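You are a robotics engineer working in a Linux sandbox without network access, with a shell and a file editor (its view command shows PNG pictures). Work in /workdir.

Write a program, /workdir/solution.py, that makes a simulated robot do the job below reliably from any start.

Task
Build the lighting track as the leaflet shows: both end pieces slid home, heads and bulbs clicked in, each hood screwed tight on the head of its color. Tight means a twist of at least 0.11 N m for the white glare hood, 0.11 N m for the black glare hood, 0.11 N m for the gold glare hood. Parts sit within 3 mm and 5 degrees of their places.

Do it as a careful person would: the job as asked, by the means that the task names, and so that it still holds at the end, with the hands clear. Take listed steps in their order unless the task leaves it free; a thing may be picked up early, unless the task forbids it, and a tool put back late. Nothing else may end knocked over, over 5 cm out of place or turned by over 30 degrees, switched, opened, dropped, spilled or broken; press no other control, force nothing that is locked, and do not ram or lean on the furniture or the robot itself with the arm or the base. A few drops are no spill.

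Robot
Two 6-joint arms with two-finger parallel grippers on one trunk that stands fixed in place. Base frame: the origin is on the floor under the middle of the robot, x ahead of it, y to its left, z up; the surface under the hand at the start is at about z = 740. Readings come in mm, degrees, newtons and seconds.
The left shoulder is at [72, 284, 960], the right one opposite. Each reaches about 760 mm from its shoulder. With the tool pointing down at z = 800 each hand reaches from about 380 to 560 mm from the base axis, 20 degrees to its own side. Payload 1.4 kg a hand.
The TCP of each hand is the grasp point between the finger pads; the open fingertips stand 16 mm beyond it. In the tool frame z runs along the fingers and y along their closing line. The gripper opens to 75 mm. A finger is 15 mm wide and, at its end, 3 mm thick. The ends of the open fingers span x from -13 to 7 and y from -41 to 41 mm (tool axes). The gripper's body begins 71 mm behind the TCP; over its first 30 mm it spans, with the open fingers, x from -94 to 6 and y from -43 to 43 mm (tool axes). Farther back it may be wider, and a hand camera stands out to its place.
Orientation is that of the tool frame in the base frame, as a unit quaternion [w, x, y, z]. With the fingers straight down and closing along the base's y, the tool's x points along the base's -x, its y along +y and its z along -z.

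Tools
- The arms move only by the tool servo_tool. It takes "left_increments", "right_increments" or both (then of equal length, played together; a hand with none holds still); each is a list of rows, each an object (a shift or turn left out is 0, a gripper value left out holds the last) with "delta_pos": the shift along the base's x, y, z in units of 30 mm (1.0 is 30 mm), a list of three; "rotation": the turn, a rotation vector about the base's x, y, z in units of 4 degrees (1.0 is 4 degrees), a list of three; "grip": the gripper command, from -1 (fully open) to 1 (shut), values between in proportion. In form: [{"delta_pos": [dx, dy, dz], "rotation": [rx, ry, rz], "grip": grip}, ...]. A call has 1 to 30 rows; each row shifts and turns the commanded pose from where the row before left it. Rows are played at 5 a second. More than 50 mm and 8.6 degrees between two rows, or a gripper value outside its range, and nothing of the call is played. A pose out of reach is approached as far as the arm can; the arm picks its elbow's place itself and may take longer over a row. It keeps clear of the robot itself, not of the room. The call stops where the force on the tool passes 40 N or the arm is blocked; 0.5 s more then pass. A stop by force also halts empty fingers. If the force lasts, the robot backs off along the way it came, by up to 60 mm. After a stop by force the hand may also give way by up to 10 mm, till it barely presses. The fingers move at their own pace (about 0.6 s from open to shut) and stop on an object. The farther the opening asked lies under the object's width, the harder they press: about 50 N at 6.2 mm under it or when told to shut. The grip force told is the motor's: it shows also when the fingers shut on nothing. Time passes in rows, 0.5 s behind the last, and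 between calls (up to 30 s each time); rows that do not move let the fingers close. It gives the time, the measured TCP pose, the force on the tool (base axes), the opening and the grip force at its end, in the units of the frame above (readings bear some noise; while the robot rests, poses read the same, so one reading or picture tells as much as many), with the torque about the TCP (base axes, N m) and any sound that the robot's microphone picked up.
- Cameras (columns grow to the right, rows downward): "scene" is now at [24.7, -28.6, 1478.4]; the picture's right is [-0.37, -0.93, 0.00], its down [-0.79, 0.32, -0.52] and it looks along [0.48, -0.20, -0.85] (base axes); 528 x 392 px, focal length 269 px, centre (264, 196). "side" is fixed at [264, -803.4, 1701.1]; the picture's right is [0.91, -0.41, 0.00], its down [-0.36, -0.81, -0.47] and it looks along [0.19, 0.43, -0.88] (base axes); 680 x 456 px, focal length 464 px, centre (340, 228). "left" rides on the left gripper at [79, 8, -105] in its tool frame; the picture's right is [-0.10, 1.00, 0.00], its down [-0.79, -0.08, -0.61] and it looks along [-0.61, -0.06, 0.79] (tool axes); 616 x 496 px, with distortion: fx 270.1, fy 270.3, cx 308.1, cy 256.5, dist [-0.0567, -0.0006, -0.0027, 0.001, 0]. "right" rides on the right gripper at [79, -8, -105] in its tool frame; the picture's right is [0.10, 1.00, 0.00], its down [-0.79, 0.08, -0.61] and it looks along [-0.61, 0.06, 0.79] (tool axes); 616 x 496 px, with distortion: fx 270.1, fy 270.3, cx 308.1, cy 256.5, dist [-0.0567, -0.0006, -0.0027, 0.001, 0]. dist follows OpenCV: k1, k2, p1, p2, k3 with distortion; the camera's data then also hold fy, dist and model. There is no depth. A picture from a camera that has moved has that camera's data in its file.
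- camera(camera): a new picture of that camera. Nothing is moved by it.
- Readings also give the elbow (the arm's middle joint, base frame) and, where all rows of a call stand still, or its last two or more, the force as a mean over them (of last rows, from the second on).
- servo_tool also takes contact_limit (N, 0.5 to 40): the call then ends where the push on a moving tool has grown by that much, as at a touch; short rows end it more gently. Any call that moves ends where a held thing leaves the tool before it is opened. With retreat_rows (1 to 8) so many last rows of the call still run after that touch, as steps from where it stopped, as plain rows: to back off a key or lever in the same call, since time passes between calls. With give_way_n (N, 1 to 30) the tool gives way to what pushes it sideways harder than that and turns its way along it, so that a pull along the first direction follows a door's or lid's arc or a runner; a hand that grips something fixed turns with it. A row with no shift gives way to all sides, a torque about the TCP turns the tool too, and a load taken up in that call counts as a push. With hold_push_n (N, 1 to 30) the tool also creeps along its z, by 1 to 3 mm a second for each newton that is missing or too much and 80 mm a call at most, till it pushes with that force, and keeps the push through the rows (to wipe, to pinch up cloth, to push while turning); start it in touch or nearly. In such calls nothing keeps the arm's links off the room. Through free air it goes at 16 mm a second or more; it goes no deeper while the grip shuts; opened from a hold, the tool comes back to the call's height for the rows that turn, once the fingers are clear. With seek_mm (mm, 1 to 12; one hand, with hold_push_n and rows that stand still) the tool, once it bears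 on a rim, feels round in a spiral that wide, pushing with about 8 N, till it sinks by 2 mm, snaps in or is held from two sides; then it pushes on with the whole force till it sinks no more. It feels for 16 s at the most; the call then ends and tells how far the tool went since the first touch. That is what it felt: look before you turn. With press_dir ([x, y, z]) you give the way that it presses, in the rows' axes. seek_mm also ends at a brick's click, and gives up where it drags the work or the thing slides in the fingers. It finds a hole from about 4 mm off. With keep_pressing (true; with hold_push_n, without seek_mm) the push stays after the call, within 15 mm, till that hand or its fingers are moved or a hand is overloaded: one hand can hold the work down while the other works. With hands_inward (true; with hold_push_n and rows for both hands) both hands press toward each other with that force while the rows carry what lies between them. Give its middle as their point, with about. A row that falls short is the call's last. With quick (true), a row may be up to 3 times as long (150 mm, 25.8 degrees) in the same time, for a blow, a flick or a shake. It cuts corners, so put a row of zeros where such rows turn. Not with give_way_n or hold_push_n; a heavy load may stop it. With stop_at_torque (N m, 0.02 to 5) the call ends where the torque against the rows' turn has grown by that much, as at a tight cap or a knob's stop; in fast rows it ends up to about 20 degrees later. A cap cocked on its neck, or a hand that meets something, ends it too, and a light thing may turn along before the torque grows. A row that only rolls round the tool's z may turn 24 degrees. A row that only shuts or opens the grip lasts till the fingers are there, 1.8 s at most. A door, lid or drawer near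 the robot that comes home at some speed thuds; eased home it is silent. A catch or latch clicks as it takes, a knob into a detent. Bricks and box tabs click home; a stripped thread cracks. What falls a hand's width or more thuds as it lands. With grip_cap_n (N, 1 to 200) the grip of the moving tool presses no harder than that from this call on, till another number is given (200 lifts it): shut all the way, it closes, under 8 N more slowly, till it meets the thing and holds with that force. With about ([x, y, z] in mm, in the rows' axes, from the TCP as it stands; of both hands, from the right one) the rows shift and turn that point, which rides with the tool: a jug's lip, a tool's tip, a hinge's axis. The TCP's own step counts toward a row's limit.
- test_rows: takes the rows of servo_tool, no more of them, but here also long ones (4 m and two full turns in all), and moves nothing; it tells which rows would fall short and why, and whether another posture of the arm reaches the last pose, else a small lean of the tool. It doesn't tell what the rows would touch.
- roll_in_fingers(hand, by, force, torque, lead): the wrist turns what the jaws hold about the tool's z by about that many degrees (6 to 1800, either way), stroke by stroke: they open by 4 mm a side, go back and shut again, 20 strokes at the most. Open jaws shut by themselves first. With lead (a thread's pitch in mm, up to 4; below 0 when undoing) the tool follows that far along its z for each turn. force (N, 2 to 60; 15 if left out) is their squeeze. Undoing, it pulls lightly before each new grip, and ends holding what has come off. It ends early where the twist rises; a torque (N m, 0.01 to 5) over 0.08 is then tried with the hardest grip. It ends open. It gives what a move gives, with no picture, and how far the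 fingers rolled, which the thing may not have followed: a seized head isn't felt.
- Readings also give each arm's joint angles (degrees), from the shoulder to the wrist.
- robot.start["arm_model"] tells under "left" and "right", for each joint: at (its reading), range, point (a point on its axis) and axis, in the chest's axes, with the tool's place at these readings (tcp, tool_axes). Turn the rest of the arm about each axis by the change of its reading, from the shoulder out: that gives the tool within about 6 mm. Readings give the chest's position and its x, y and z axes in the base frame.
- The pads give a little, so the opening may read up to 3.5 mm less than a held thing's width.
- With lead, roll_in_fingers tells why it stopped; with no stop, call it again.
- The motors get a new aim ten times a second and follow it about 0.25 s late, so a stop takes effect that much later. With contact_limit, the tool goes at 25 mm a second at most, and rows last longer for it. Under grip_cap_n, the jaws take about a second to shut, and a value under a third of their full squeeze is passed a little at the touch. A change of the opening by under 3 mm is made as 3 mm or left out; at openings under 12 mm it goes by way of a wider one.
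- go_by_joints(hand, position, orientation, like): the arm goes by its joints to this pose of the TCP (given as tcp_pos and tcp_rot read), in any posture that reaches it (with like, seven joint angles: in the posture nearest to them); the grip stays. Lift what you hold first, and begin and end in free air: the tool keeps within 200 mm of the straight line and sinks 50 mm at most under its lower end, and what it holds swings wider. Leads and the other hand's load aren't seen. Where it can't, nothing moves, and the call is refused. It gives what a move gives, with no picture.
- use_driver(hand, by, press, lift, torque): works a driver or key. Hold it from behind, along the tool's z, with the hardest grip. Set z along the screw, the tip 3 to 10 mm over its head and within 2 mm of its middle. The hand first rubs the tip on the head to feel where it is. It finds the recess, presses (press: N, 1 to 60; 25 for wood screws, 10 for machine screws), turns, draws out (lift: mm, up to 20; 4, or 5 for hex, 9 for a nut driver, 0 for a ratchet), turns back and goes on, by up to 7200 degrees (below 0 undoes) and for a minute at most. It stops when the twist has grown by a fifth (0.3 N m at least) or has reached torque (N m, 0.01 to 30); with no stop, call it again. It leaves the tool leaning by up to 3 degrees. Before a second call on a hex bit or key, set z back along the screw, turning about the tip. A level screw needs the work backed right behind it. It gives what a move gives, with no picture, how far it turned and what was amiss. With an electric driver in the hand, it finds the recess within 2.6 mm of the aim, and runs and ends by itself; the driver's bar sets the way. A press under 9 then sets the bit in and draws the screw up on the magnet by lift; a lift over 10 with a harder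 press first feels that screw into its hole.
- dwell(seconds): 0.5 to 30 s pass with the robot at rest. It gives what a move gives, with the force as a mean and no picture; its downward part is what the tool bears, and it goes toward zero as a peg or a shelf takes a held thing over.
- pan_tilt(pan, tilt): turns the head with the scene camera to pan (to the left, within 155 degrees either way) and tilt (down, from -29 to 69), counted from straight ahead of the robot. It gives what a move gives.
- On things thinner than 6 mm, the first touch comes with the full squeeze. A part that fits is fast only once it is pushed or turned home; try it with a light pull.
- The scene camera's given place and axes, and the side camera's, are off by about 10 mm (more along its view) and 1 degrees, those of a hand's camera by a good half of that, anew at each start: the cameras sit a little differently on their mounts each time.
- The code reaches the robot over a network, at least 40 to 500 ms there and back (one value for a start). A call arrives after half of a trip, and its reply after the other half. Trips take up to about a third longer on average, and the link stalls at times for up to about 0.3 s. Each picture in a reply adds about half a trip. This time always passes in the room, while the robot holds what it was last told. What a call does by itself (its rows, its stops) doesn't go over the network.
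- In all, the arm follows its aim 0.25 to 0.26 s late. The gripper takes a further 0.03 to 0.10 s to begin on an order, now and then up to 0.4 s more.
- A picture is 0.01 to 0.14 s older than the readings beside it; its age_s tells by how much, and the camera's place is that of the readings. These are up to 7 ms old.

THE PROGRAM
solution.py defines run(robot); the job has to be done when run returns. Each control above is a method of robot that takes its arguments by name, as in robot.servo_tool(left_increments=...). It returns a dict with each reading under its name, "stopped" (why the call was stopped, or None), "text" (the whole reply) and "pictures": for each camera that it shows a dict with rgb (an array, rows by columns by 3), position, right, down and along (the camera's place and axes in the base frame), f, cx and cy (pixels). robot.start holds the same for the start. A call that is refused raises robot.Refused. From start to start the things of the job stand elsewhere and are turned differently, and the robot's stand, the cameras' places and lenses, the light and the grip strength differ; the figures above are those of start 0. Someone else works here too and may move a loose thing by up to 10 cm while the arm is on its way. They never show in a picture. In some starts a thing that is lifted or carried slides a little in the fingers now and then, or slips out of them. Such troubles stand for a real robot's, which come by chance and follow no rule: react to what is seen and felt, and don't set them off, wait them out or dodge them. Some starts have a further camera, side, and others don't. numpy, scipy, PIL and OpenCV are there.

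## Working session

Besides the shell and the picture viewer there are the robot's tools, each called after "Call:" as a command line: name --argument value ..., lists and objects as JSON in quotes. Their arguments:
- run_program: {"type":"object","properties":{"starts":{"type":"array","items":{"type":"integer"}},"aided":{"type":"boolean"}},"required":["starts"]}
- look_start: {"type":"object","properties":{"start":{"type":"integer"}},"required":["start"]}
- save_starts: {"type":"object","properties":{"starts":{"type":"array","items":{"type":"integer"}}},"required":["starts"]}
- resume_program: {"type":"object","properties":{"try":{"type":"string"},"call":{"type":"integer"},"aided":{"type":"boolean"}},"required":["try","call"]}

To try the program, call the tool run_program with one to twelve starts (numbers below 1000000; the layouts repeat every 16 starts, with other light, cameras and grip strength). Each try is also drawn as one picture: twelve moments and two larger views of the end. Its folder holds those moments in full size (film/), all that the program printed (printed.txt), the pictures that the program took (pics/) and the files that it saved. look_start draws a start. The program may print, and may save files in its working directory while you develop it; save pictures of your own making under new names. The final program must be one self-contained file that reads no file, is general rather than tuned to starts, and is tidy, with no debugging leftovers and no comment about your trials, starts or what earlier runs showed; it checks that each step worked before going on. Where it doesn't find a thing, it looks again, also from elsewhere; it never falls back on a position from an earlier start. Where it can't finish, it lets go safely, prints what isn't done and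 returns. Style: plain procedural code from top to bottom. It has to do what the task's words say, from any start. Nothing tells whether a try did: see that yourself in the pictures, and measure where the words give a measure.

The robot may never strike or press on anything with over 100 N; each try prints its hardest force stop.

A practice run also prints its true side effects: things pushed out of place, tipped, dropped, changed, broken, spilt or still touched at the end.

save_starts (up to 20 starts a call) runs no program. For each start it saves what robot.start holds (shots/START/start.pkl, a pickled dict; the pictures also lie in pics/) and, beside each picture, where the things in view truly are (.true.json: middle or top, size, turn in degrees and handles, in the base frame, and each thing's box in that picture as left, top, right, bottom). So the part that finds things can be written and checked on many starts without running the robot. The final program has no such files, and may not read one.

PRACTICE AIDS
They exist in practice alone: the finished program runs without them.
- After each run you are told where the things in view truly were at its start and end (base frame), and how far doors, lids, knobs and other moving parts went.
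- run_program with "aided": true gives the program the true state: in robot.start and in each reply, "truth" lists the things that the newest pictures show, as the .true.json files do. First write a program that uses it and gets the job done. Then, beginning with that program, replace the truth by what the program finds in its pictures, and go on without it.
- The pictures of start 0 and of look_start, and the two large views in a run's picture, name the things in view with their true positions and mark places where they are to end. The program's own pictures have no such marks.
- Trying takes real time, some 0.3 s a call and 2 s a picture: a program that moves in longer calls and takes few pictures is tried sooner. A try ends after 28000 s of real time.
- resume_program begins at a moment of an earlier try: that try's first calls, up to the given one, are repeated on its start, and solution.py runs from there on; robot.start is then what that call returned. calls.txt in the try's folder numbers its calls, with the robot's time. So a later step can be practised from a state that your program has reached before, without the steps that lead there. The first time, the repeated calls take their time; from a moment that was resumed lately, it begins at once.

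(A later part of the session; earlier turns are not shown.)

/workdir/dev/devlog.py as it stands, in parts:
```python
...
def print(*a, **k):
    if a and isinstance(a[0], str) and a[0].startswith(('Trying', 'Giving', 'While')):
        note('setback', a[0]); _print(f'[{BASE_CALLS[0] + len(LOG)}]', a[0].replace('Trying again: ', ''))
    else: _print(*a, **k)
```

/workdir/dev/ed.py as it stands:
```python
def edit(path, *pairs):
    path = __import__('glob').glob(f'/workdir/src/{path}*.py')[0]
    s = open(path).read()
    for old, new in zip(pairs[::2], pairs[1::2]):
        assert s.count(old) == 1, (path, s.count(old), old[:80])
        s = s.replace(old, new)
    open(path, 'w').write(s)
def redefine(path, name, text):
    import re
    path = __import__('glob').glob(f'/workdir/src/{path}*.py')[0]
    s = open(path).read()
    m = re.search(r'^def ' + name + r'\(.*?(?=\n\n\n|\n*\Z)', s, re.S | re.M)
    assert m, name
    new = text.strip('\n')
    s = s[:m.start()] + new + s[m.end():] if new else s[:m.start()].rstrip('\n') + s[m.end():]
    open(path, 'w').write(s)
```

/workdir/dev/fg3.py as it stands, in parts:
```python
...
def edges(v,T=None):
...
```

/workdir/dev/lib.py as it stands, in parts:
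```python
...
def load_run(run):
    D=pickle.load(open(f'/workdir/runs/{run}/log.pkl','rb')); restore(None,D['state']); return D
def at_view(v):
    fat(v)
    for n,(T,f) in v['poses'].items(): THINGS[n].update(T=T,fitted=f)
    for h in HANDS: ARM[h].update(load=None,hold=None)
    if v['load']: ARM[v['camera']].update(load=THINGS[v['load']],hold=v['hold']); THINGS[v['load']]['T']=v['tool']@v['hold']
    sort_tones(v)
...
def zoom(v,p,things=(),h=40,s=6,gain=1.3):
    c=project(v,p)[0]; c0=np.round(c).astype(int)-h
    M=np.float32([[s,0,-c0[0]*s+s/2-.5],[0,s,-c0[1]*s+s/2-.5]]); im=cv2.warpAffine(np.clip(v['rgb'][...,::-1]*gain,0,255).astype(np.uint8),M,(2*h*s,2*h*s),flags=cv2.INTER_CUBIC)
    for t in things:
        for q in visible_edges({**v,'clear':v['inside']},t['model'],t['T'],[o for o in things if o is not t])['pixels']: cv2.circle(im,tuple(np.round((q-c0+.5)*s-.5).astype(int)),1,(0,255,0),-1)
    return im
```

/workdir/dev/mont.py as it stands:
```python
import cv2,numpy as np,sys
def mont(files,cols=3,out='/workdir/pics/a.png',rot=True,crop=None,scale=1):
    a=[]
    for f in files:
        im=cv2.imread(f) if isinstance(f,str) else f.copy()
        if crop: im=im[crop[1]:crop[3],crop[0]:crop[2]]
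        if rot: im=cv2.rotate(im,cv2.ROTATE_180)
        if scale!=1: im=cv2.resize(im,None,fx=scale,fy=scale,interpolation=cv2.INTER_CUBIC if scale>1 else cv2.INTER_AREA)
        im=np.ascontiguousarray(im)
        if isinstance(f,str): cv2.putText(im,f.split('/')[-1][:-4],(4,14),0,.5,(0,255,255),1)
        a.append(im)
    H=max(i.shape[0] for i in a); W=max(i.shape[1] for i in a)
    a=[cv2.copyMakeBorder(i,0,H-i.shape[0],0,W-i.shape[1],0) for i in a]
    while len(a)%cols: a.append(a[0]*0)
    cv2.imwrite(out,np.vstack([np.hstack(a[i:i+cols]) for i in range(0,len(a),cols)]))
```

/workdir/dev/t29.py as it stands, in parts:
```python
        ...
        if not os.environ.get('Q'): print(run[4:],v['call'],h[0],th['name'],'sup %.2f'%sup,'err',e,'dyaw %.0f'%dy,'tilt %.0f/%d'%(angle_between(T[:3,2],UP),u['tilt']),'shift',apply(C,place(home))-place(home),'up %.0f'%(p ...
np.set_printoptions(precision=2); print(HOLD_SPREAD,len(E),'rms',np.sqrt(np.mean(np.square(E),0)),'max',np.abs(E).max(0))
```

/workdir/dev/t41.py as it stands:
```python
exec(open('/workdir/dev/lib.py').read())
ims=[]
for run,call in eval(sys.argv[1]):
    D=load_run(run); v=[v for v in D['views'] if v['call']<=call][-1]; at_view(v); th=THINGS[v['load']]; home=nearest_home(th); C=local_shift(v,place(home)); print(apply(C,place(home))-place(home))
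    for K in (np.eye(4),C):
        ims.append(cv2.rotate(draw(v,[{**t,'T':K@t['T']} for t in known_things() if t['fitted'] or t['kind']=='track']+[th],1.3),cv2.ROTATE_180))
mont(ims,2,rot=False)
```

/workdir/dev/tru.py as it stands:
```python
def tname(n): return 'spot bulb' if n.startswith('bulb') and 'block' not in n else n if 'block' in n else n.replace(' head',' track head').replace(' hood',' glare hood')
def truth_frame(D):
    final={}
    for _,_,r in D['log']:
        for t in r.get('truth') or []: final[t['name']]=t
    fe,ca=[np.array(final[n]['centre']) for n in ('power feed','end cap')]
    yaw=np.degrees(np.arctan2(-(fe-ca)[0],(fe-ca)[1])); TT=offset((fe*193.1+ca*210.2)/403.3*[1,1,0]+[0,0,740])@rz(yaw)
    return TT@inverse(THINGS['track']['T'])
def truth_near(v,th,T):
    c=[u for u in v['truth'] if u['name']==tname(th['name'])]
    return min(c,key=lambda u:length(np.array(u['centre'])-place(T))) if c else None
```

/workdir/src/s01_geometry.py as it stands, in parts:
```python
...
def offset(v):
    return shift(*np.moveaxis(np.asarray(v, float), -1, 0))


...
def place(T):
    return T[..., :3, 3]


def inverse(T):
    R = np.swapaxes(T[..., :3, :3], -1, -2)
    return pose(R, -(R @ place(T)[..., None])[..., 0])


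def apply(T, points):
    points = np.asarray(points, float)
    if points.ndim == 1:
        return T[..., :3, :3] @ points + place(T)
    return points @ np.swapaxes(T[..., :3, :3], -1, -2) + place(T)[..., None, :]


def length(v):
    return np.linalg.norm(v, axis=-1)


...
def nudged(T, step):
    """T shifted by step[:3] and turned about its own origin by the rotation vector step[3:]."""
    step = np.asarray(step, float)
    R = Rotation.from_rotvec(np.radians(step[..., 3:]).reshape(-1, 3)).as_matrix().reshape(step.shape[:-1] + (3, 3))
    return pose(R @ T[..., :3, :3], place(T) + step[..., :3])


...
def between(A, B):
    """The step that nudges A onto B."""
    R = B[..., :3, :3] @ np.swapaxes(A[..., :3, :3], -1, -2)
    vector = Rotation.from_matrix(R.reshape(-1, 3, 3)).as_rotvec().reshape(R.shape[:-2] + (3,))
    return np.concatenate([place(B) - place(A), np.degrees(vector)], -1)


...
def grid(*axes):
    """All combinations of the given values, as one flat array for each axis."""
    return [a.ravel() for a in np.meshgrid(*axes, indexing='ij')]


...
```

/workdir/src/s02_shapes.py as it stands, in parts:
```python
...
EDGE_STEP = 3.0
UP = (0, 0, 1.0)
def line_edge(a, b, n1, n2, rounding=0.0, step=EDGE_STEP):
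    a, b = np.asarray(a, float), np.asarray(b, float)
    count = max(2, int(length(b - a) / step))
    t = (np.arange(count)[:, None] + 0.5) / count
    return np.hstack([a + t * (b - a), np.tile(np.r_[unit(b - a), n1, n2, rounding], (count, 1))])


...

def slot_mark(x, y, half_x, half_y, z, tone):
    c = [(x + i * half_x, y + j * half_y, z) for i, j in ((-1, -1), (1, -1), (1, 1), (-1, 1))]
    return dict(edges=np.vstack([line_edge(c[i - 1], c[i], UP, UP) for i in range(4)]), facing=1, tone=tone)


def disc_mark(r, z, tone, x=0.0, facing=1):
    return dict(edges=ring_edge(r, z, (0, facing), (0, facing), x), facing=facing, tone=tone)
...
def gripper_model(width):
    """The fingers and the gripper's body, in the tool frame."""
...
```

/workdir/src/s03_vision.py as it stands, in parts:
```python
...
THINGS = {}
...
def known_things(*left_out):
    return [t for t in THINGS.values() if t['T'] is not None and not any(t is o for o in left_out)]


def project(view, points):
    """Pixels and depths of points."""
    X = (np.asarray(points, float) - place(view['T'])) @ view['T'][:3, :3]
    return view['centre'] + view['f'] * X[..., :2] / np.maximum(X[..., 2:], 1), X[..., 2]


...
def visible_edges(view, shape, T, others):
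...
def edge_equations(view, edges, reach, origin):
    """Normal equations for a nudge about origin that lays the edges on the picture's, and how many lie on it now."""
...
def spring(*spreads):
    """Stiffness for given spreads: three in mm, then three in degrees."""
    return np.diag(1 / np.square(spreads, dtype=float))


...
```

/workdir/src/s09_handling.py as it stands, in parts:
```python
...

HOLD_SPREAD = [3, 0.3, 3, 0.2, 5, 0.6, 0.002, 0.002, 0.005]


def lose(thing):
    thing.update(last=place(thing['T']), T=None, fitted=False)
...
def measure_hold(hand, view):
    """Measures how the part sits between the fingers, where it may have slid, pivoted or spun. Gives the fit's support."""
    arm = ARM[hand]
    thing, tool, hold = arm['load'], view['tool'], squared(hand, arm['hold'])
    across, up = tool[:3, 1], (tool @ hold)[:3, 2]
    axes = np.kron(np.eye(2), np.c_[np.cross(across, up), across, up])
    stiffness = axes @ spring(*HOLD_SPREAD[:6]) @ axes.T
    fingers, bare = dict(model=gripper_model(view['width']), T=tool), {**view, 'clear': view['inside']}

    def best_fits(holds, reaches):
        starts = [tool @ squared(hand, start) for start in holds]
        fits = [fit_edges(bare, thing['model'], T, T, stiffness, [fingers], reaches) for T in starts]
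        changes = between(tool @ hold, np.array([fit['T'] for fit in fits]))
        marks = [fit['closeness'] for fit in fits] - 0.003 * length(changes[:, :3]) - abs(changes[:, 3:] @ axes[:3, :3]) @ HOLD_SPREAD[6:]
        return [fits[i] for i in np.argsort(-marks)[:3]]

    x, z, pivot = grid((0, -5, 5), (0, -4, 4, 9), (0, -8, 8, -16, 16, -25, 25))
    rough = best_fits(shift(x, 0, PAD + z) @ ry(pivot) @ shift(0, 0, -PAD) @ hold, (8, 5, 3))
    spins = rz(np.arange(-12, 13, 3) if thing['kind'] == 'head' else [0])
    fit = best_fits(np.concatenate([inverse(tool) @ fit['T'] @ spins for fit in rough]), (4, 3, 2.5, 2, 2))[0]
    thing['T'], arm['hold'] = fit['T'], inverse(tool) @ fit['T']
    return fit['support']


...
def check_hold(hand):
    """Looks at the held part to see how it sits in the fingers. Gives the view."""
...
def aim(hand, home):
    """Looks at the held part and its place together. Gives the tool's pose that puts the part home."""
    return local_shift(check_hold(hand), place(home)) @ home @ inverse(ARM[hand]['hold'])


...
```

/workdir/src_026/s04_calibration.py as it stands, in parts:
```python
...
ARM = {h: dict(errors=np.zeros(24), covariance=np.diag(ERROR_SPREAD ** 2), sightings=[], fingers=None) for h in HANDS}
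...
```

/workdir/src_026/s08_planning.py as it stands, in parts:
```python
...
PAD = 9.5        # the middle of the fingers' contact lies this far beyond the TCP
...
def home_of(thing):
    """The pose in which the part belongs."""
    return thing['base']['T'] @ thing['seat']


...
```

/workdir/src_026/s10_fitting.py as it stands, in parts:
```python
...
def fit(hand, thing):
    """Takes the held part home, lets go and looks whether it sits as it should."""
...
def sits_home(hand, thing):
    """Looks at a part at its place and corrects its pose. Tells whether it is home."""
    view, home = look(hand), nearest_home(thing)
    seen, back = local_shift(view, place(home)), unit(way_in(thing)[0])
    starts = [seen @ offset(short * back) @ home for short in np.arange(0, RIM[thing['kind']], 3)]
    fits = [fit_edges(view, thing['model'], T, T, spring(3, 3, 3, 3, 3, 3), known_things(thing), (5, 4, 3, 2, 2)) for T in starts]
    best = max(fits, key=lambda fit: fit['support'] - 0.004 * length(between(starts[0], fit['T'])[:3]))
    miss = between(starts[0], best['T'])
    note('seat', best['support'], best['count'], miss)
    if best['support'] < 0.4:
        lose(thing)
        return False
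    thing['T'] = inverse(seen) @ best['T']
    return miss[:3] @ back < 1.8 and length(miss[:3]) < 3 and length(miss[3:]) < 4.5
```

```bash
cd /workdir && cat > /tmp/e.py <<'EOF'
exec(open('/workdir/dev/ed.py').read())
edit('s02', '''np.vstack([line_edge(c[i - 1], c[i], UP, UP) for i in range(4)])''', '''np.vstack([line_edge(c[i - 1], c[i], UP, UP, step=min(half_x, half_y) / (2 if i % 2 == (half_x > half_y) else 5)) for i in range(4)])''')
redefine('s02','slot_mark','''
def slot_mark(x, y, half_x, half_y, z, tone):
    c = np.array([(x + i * half_x, y + j * half_y, z) for i, j in ((-1, -1), (1, -1), (1, 1), (-1, 1))])
    sides = [line_edge(c[i - 1], c[i], UP, UP, step=min(EDGE_STEP, length(c[i] - c[i - 1]) / 8.5)) for i in range(4)]
    return dict(edges=np.vstack(sides), facing=1, tone=tone)
''')
redefine('s09', 'local_shift', '''
def local_shift(view, thing):
    """How far off a part's place appears in a close view, going by what carries it; as a pose to put before its home."""
    origin = place(home_of(thing))
    carriers = [t for t in known_things(thing) if t['kind'] == 'track' or t['fitted'] and length((place(t['T']) - origin)[:2]) < 15]
    seen = [visible_edges(view, t['model'], t['T'], known_things(t)) for t in carriers]
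    points, normals = (np.vstack([edges[key] for edges in seen]) for key in ('X', 'normal'))
    near, stiffness, fits = length(points - origin) < 170, spring(2.5, 2.5, 2, 0.3, 0.3, 0.3), []
    for step in np.stack(grid(*[(0, -2.5, 2.5)] * 3, 0, 0, 0), -1):
        for reach in (5, 3, 2, 2):
            X = apply(nudged(offset(origin), step), points[near] - origin)
            pixels, depth = project(view, X)
            H, b, hits = edge_equations(view, dict(X=X, pixels=pixels, depth=depth, normal=normals[near]), reach, origin)
            step = step + np.linalg.solve(H + stiffness, b - stiffness @ step)
        fits.append((hits[2] - 0.3 * step[:3] @ step[:3], step))
    return nudged(offset(origin), max(fits, key=lambda fit: fit[0])[1]) @ offset(-origin)
''')
edit('s09', "local_shift(check_hold(hand), place(home)) @ home", "local_shift(check_hold(hand), ARM[hand]['load']) @ home",
 '''HOLD_SPREAD = [3, 0.3, 3, 0.2, 5, 0.6, 0.002, 0.002, 0.005]


''', '', 'spring(*HOLD_SPREAD[:6])', 'spring(3, 0.5, 3, 0.4, 5, 0.4)', "abs(changes[:, 3:] @ axes[:3, :3]) @ HOLD_SPREAD[6:]", "0.003 * length(changes[:, 3:])")
edit('s10', "local_shift(view, place(home))", "local_shift(view, thing)")
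EOF
python /tmp/e.py; sed -i 's/local_shift(v,place(home))/local_shift(v,th)/; s/^if os.environ.get(.HS.*//; s/print(HOLD_SPREAD,/print(/' dev/t29.py dev/t41.py
export OMP_NUM_THREADS=1; (python dev/t29.py head 026_start0 026_start3 026_start6 026_start2 > /tmp/o1 &  (python dev/t29.py bulb 026_start0 026_start2; python dev/t29.py hood 026_start0;  python dev/t29.py e 026_start1 026_start14) > /tmp/o2; wait; cat /tmp/o1 /tmp/o2)
```

```text
start0 153 r white head sup 0.81 err [ 0.2  0.2  0.4] dyaw 0 tilt 1/0 shift [-0.1 -0.   0.9] up 34 see 64
start0 158 r white head sup 0.82 err [ 0.2 -0.2 -0.3] dyaw -0 tilt 0/1 shift [-0.   0.3  1.5] up 20 see 64
start0 208 r black head sup 0.75 err [ 1.4  0.   0.1] dyaw -0 tilt 1/0 shift [-0.4 -0.3  0.8] up 35 see 64
start0 214 r black head sup 0.81 err [ 1.7 -0.2 -0.6] dyaw -1 tilt 1/1 shift [-0.3  0.5  1.2] up 19 see 64
start0 266 r gold head sup 0.87 err [ 0.2 -0.6  1. ] dyaw -1 tilt 1/0 shift [ 0.2 -0.6  1.6] up 35 see 93
start0 272 r gold head sup 0.89 err [-0.4 -0.6  0.8] dyaw -1 tilt 0/1 shift [ 1.   1.   2.2] up 19 see 93
start0 278 r gold head sup 0.88 err [ 1.2  0.   0.1] dyaw -1 tilt 1/2 shift [-0.   0.8  2.6] up 17 see 92
start0 286 r gold head sup 0.89 err [-0.2  0.3  0.5] dyaw -1 tilt 3/3 shift [ 1.  -0.2  2.1] up 16 see 90
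start0 296 r gold head sup 0.87 err [ 0.1  0.1  1.5] dyaw -2 tilt 2/3 shift [ 1.3 -0.2  1.7] up 18 see 88
start0 308 r gold head sup 0.89 err [-0.2 -0.2  1. ] dyaw -1 tilt 1/2 shift [ 1.1 -0.6  2.2] up 19 see 88
start3 142 l white head sup 0.79 err [ 1.2 -0.4  0.2] dyaw 0 tilt 1/1 shift [-1.4 -1.3  0.6] up 34 see 73
start3 148 l white head sup 0.79 err [ 0.9 -0.5  0.2] dyaw 0 tilt 2/2 shift [-1.7 -1.6  0.7] up 19 see 71
start3 151 l white head sup 0.82 err [ 1.2 -0.1  0.1] dyaw 0 tilt 1/1 shift [-1.4 -1.8  1.1] up 19 see 71
start3 200 l black head sup 0.74 err [ 1.8  0.2 -0.2] dyaw 0 tilt 1/0 shift [-0.   0.   1.3] up 37 see 64
start3 205 l black head sup 0.71 err [ 1.8  0.4 -0.6] dyaw -3 tilt 0/1 shift [-1.6 -1.2  1.2] up 20 see 64
start3 239 l gold head sup 0.87 err [ 1.9  0.6  1.3] dyaw 6 tilt 3/3 shift [ 1.5 -0.   0.6] up 32 see 25
start3 245 l gold head sup 0.86 err [ 0.7 -0.4  1.2] dyaw 9 tilt 2/1 shift [ 0.2 -0.   0.8] up 22 see 26
start3 250 l gold head sup 0.88 err [ 1.  -2.2  2.2] dyaw 10 tilt 1/1 shift [-0.2 -0.   1.1] up 18 see 25
start3 262 l gold head sup 0.85 err [ 0.6 -0.3  2.1] dyaw 11 tilt 2/3 shift [ 1. -0.  1.] up 16 see 27
start3 268 l gold head sup 0.84 err [ 0.9  0.1  2.3] dyaw 7 tilt 2/2 shift [ 1.5 -0.   1.5] up 17 see 28
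start3 284 l gold head sup 0.84 err [ 0.7 -0.4  1.9] dyaw 8 tilt 1/1 shift [ 0.7 -0.   1.4] up 14 see 29
start3 300 l gold head sup 0.83 err [ 0.8 -1.   1.8] dyaw 7 tilt 1/2 shift [ 0.9 -0.   1.7] up 13 see 29
start3 316 l gold head sup 0.88 err [ 0.5 -0.2  1.6] dyaw -1 tilt 1/1 shift [ 1.4 -0.   1.7] up 15 see 30
start3 326 l gold head sup 0.89 err [ 0.4 -1.6  3.2] dyaw -1 tilt 1/1 shift [ 0.4 -0.4  0.3] up 14 see 31
start3 338 l gold head sup 0.90 err [-0.3 -1.8  1.9] dyaw -0 tilt 2/2 shift [ 0.3 -0.   0.8] up 16 see 32
start3 354 l gold head sup 0.88 err [ 0.5 -0.6  3.2] dyaw -0 tilt 1/1 shift [ 1.4 -0.   0.2] up 15 see 32
start3 366 l gold head sup 0.91 err [ 0.2  0.8  2.5] dyaw 0 tilt 1/1 shift [ 1.7 -1.3  0.6] up 15 see 32
start3 369 l gold head sup 0.91 err [ 0.5 -0.4  2.2] dyaw -0 tilt 1/1 shift [ 1.6 -0.5  0.6] up 61 see 32
start3 412 r gold head sup 0.83 err [ 1.1  0.5 -0.6] dyaw -0 tilt 1/1 shift [-0.4  0.3  0.3] up 39 see 60
start3 417 r gold head sup 0.84 err [ 0.5  0.3 -0.3] dyaw -1 tilt 1/1 shift [-0.2  0.6  1. ] up 19 see 60
start6 150 r white head sup 0.75 err [-0.4  1.   0.2] dyaw 0 tilt 1/0 shift [-1.5  0.   2.3] up 35 see 80
start6 154 r white head sup 0.79 err [ 0.3 -0.1  0.7] dyaw 0 tilt 1/0 shift [-0.6 -0.2  0.4] up 22 see 80
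start6 157 r white head sup 0.76 err [ 0.3  0.1  0.6] dyaw -0 tilt 0/0 shift [ 0.9 -1.   1.3] up 19 see 80
start6 161 r white head sup 0.80 err [-0.4 -0.4  0.2] dyaw -1 tilt 0/1 shift [-0.4  0.2  1.7] up 20 see 80
start6 164 r white head sup 0.80 err [ 0.2  0.4  0.5] dyaw -1 tilt 0/1 shift [-1.1  0.6  0.8] up 21 see 80
start6 172 r white head sup 0.75 err [-0.1 -0.3  0.2] dyaw -0 tilt 1/1 shift [-1.3  1.   1.4] up 17 see 80
start2 204 l white head sup 0.74 err [-0.4 -1.3  0.3] dyaw 1 tilt 1/0 shift [ 0.1 -0.7 -0.1] up 37 see 92
start2 207 l white head sup 0.76 err [ 0.2 -1.2  0.6] dyaw 1 tilt 0/1 shift [-0.2 -2.7  0.1] up 20 see 92
start2 271 r black head sup 0.80 err [ 1.  -0.2  0.4] dyaw 0 tilt 2/1 shift [-0.9 -1.   0.8] up 37 see 73
start2 273 r black head sup 0.79 err [ 0.9 -1.  -0.3] dyaw -0 tilt 0/1 shift [-1.5 -0.5  1.5] up 19 see 74
start2 289 r black head sup 0.75 err [ 1.6 -1.1 -0.3] dyaw -1 tilt 0/1 shift [-1.3  0.1  2.8] up 16 see 73
start2 352 r gold head sup 0.88 err [ 0.7 -0.8 -0.5] dyaw 0 tilt 1/1 shift [-1.4 -0.3  0.9] up 35 see 63
start2 357 r gold head sup 0.88 err [ 1.4 -0.3 -0.3] dyaw 0 tilt 0/0 shift [-1.  -1.2  1.7] up 20 see 63
43 rms [ 0.9   0.73  1.29  3.54  0.6 ] max [  1.89   2.21   3.25  11.02   1.29]
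start0 356 r bulb 1 sup 0.72 err [-2.9  3.3  1.1] dyaw 68 tilt 1/1 shift [-0.1 -0.6 -0.3] up 62 see 71
start0 361 r bulb 1 sup 0.80 err [-3.1  3.7  2.2] dyaw 68 tilt 1/1 shift [ 0.9 -1.3 -1.2] up 43 see 71
start0 393 r bulb 2 sup 0.93 err [ 0.8  1.2  2. ] dyaw -2 tilt 1/1 shift [-0.4 -1.8 -0.3] up 62 see 28
start0 399 r bulb 2 sup 0.92 err [ 0.6  0.3  1.1] dyaw -2 tilt 0/1 shift [-0.4  0.   0.3] up 43 see 28
start0 405 r bulb 2 sup 0.92 err [ 1.4  1.5  1.6] dyaw -2 tilt 0/0 shift [-0.1 -1.5 -0.1] up 42 see 28
start0 437 r bulb 3 sup 0.87 err [ 1.1 -0.4  1.9] dyaw -60 tilt 1/1 shift [-0.4  0.9  0.1] up 60 see 32
start0 443 r bulb 3 sup 0.83 err [ 2.4 -1.  -0.3] dyaw -61 tilt 1/0 shift [-2.   0.9  1.6] up 41 see 33
start2 384 r bulb 1 sup 0.74 err [-0.3 -1.9  1.6] dyaw -10 tilt 2/1 shift [ 1.6  1.9 -0.3] up 60 see 49
start2 390 r bulb 1 sup 0.74 err [-0.6 -2.6  0.9] dyaw -9 tilt 2/1 shift [ 1.4  1.1 -0.2] up 42 see 49
9 rms [  1.77   2.12   1.52  43.3    0.65] max [  3.1    3.72   2.2   68.35   1.3 ]
start0 486 r white hood sup 0.88 err [-1.4  0.4  0.5] dyaw 13 tilt 0/0 shift [ 0.6 -0.2  1.1] up 56 see 44
start0 492 r white hood sup 0.85 err [-0.5  0.7  0.4] dyaw 14 tilt 0/1 shift [ 0.3  0.8  0.7] up 34 see 44
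start0 495 r white hood sup 0.85 err [-1.   0.2  0.5] dyaw 13 tilt 1/1 shift [ 1.  -1.4  0.7] up 35 see 44
start0 611 r black hood sup 0.88 err [ 0.4 -0.6  1. ] dyaw -28 tilt 0/1 shift [-0.7  1.2 -1. ] up 59 see 68
start0 616 r black hood sup 0.86 err [ 0.5 -0.2  0.7] dyaw -29 tilt 1/1 shift [-0.3  0.2 -0. ] up 34 see 68
start0 643 r black hood sup 0.79 err [-0.1 -0.2 -0.4] dyaw -14 tilt 1/0 shift [ 0.3 -0.7 -0.5] up 3 see 40
start0 737 r gold hood sup 0.93 err [-0.1 -1.   0.8] dyaw 23 tilt 0/0 shift [-0.4 -0.9  0.4] up 54 see 39
start0 741 r gold hood sup 0.95 err [-0.2 -0.4  1.1] dyaw 23 tilt 0/1 shift [-0.1  0.8  0.1] up 35 see 39
8 rms [  0.68   0.53   0.72  20.64   0.57] max [  1.35   0.96   1.13  28.76   0.8 ]
start1 50 l power feed sup 0.78 err [-0.9  0.  -0.5] dyaw 0 tilt 2/0 shift [ 0.4 -1.3  0.3] up 43 see 42
start1 56 l power feed sup 0.82 err [-1.1  0.1 -0.5] dyaw -1 tilt 0/1 shift [ 0.1 -0.9 -0.9] up 1 see 41
start1 62 l power feed sup 0.86 err [-1.1 -0.  -0.3] dyaw 0 tilt 5/4 shift [-0.2  0.5 -2. ] up 1 see 41
start1 66 l power feed sup 0.83 err [-1.5 -0.2  0.2] dyaw -0 tilt 0/1 shift [-0.4 -0.7 -1.3] up 0 see 41
start1 72 l power feed sup 0.83 err [-1.3  0.2 -0. ] dyaw 0 tilt 1/1 shift [-1.  -2.7 -0.3] up -0 see 41
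start1 101 r end cap sup 0.88 err [-0.6 -0.1  0.5] dyaw 0 tilt 0/4 shift [ 0.3 -0.3 -0.1] up 42 see 31
start1 105 r end cap sup 0.84 err [-0.4  0.2  0. ] dyaw 0 tilt 1/3 shift [ 0.   2.1 -0.1] up 1 see 32
start14 56 l power feed sup 0.82 err [-0.   0.1  0.6] dyaw 0 tilt 1/1 shift [ 0.8  0.1  1.8] up 41 see 41
start14 59 l power feed sup 0.87 err [-0.2 -0.3  0.7] dyaw 0 tilt 1/2 shift [-0.  -1.3  1.4] up 2 see 41
start14 82 l power feed sup 0.63 err [ 0.2  0.3  0.8] dyaw 0 tilt 2/0 shift [ 0.7 -1.1  1.8] up 1 see 33
start14 102 l end cap sup 0.81 err [ 0.4 -0.6  0.2] dyaw -0 tilt 1/3 shift [ 1.2 -0.5  0.7] up 42 see 49
start14 108 l end cap sup 0.76 err [ 0.1 -1.2 -0.3] dyaw -0 tilt 3/4 shift [ 0.6 -0.6  1.2] up 2 see 47
start14 114 l end cap sup 0.68 err [ 0.4 -0.4 -0.2] dyaw -0 tilt 4/6 shift [-1.  -2.3  0.8] up 2 see 50
start14 120 l end cap sup 0.76 err [ 0.3 -0.8 -0.5] dyaw -0 tilt 1/2 shift [ 0.5 -0.6  1.5] up 1 see 49
start14 123 l end cap sup 0.71 err [ 0.   0.5  0.2] dyaw -1 tilt 1/3 shift [ 0.5 -0.8  1.2] up 1 see 50
start14 131 l end cap sup 0.69 err [ 0.  -0.7 -0.5] dyaw -0 tilt 3/5 shift [-0.6 -2.3  1. ] up 2 see 49
start14 134 l end cap sup 0.74 err [-0.4 -1.4 -0.3] dyaw -0 tilt 2/6 shift [ 2.  -1.3  1.5] up 56 see 48
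start14 155 r end cap sup 0.95 err [ 0.2  0.6  0.2] dyaw 0 tilt 2/2 shift [ 0.5 -0.8  0.1] up 42 see 55
start14 158 r end cap sup 0.94 err [-0.1  0.9 -0.1] dyaw 0 tilt 0/0 shift [-0.   0.5  0.3] up -0 see 55
start14 180 l end cap sup 0.46 err [ -0.1 -13.   -7.9] dyaw 3 tilt 8/1 shift [ 0.4 -0.7  2.1] up -8 see 44
20 rms [ 0.65  2.97  1.82  0.77  2.49] max [  1.46  13.03   7.94   3.16   7.31]
```

```bash
cd /workdir && cat > dev/t30.py <<'EOF'
exec(open('/workdir/dev/lib.py').read())
ims=[]
for run,call in eval(sys.argv[1]):
    D=load_run(run); v=[v for v in D['views'] if v['call']<=call][-1]; at_view(v); h=v['camera']; th=THINGS[v['load']]
    mid=apply(inverse(v['hold']),[0,0,PAD]); mid[1]=0
    if th['kind'] not in('feed','cap'): mid[0]=0
    ARM[h]['pinch']=v.get('pinch',mid); print(measure_hold(h,v),between(v['hold'],ARM[h]['hold']),apply(v['hold'],ARM[h]['pinch']),v['width'])
    fing=dict(model=gripper_model(v['width']),T=v['tool'])
    for things in ([],[th,fing]):
        ims.append(cv2.rotate(zoom(v,place(th['T']),things,h=70,s=3,gain=1.1),cv2.ROTATE_180))
mont(ims,4,rot=False)
EOF
export OMP_NUM_THREADS=1; python dev/t30.py "[('026_start0',356),('026_start2',390),('026_start1',101),('026_start3',114),('026_start14',180),('026_start14',134)]"
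```

```text
0.7346557709107916 [ 0.81  0.25 -0.99  0.12  0.24 -0.11] [ 1.13 -0.34  8.51] 48.7
0.7388965557147931 [ 0.08  0.35  0.91 -0.76  0.87  0.26] [ 0.5  -0.    9.33] 48.6
0.8924004825544946 [-0.25  0.06  0.23  0.06  0.31 -0.76] [-0.    0.16  9.5 ] 35.1
0.8781074241355613 [-0.09  0.16  0.05 -0.29  0.34 -0.84] [ 0.   -0.22  9.5 ] 34.9
0.4582003425149357 [-5.77  0.01  6.27  0.12 -5.56  0.14] [0.   0.01 9.5 ] 35.3
0.7432837309660735 [ 0.86 -0.03  2.19  0.8  10.98  0.44] [0.   0.12 9.5 ] 35.0
```

View /workdir/pics/a.png

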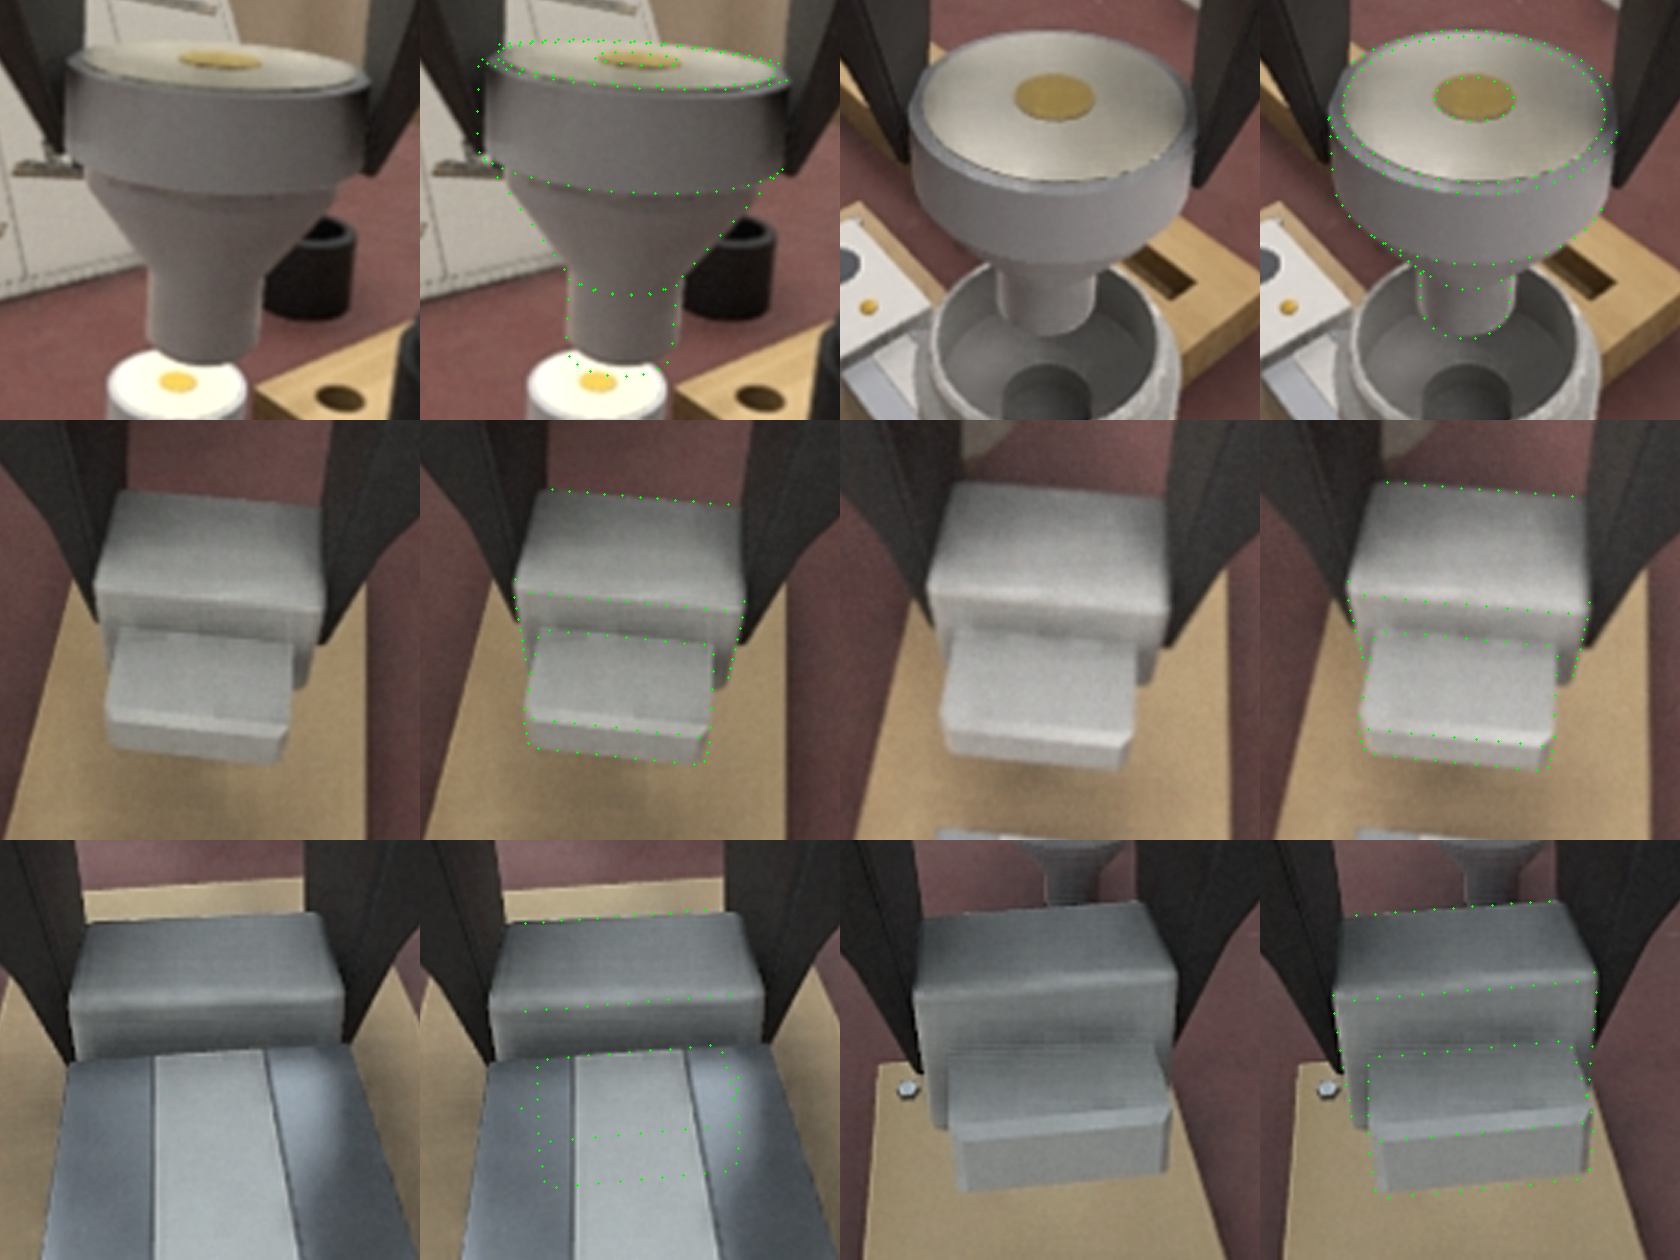

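```bash
cd /workdir && cat > /tmp/t.py <<'EOF'
exec(open('/workdir/dev/lib.py').read()); exec(open('/workdir/dev/tru.py').read())
D=load_run('026_start0')
for t in D['views'][0]['truth']: print({k:t[k] for k in t if k in('name','size','centre')})
ims=[]
for run,call,name in [('026_start0',361,'bulb 1'),('026_start14',134,'end cap'),('026_start14',155,'end cap'),('026_start1',56,'power feed')]:
    D=load_run(run); v=[v for v in D['views'] if v['call']<=call][-1]; at_view(v); th=THINGS[name]
    ims.append(cv2.rotate(zoom(v,place(th['T']),[],h=65,s=6,gain=1.5),cv2.ROTATE_180))
mont(ims,2,rot=False)
EOF
OMP_NUM_THREADS=1 python /tmp/t.py
```

```text
{'name': 'power feed', 'centre': [280.0, -79.0, 753.0], 'size': [72.0, 36.0, 26.0]}
{'name': 'end cap', 'centre': [605.0, -658.0, 753.0], 'size': [38.0, 36.0, 26.0]}
{'name': 'white track head', 'centre': [379.0, -250.0, 766.0], 'size': [62.0, 58.0, 89.0]}
{'name': 'black track head', 'centre': [663.0, -86.0, 766.0], 'size': [62.0, 58.0, 89.0]}
{'name': 'gold track head', 'centre': [554.0, 172.0, 769.0], 'size': [62.0, 58.0, 89.0]}
{'name': 'spot bulb', 'centre': [570.0, -255.0, 765.0], 'size': [50.0, 50.0, 51.0]}
{'name': 'spot bulb', 'centre': [699.0, -237.0, 765.0], 'size': [50.0, 50.0, 51.0]}
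{'name': 'spot bulb', 'centre': [325.0, -575.0, 765.0], 'size': [50.0, 50.0, 51.0]}
{'name': 'white glare hood', 'centre': [511.0, -670.0, 763.0], 'size': [58.0, 58.0, 46.0]}
{'name': 'black glare hood', 'centre': [666.0, -425.0, 763.0], 'size': [58.0, 58.0, 46.0]}
{'name': 'gold glare hood', 'centre': [285.0, -682.0, 763.0], 'size': [58.0, 58.0, 46.0]}
{'name': 'head block', 'centre': [554.0, -10.0, 751.0], 'size': [280.0, 60.0, 22.0]}
{'name': 'bulb block', 'centre': [558.0, -415.0, 751.0], 'size': [210.0, 55.0, 22.0]}
```

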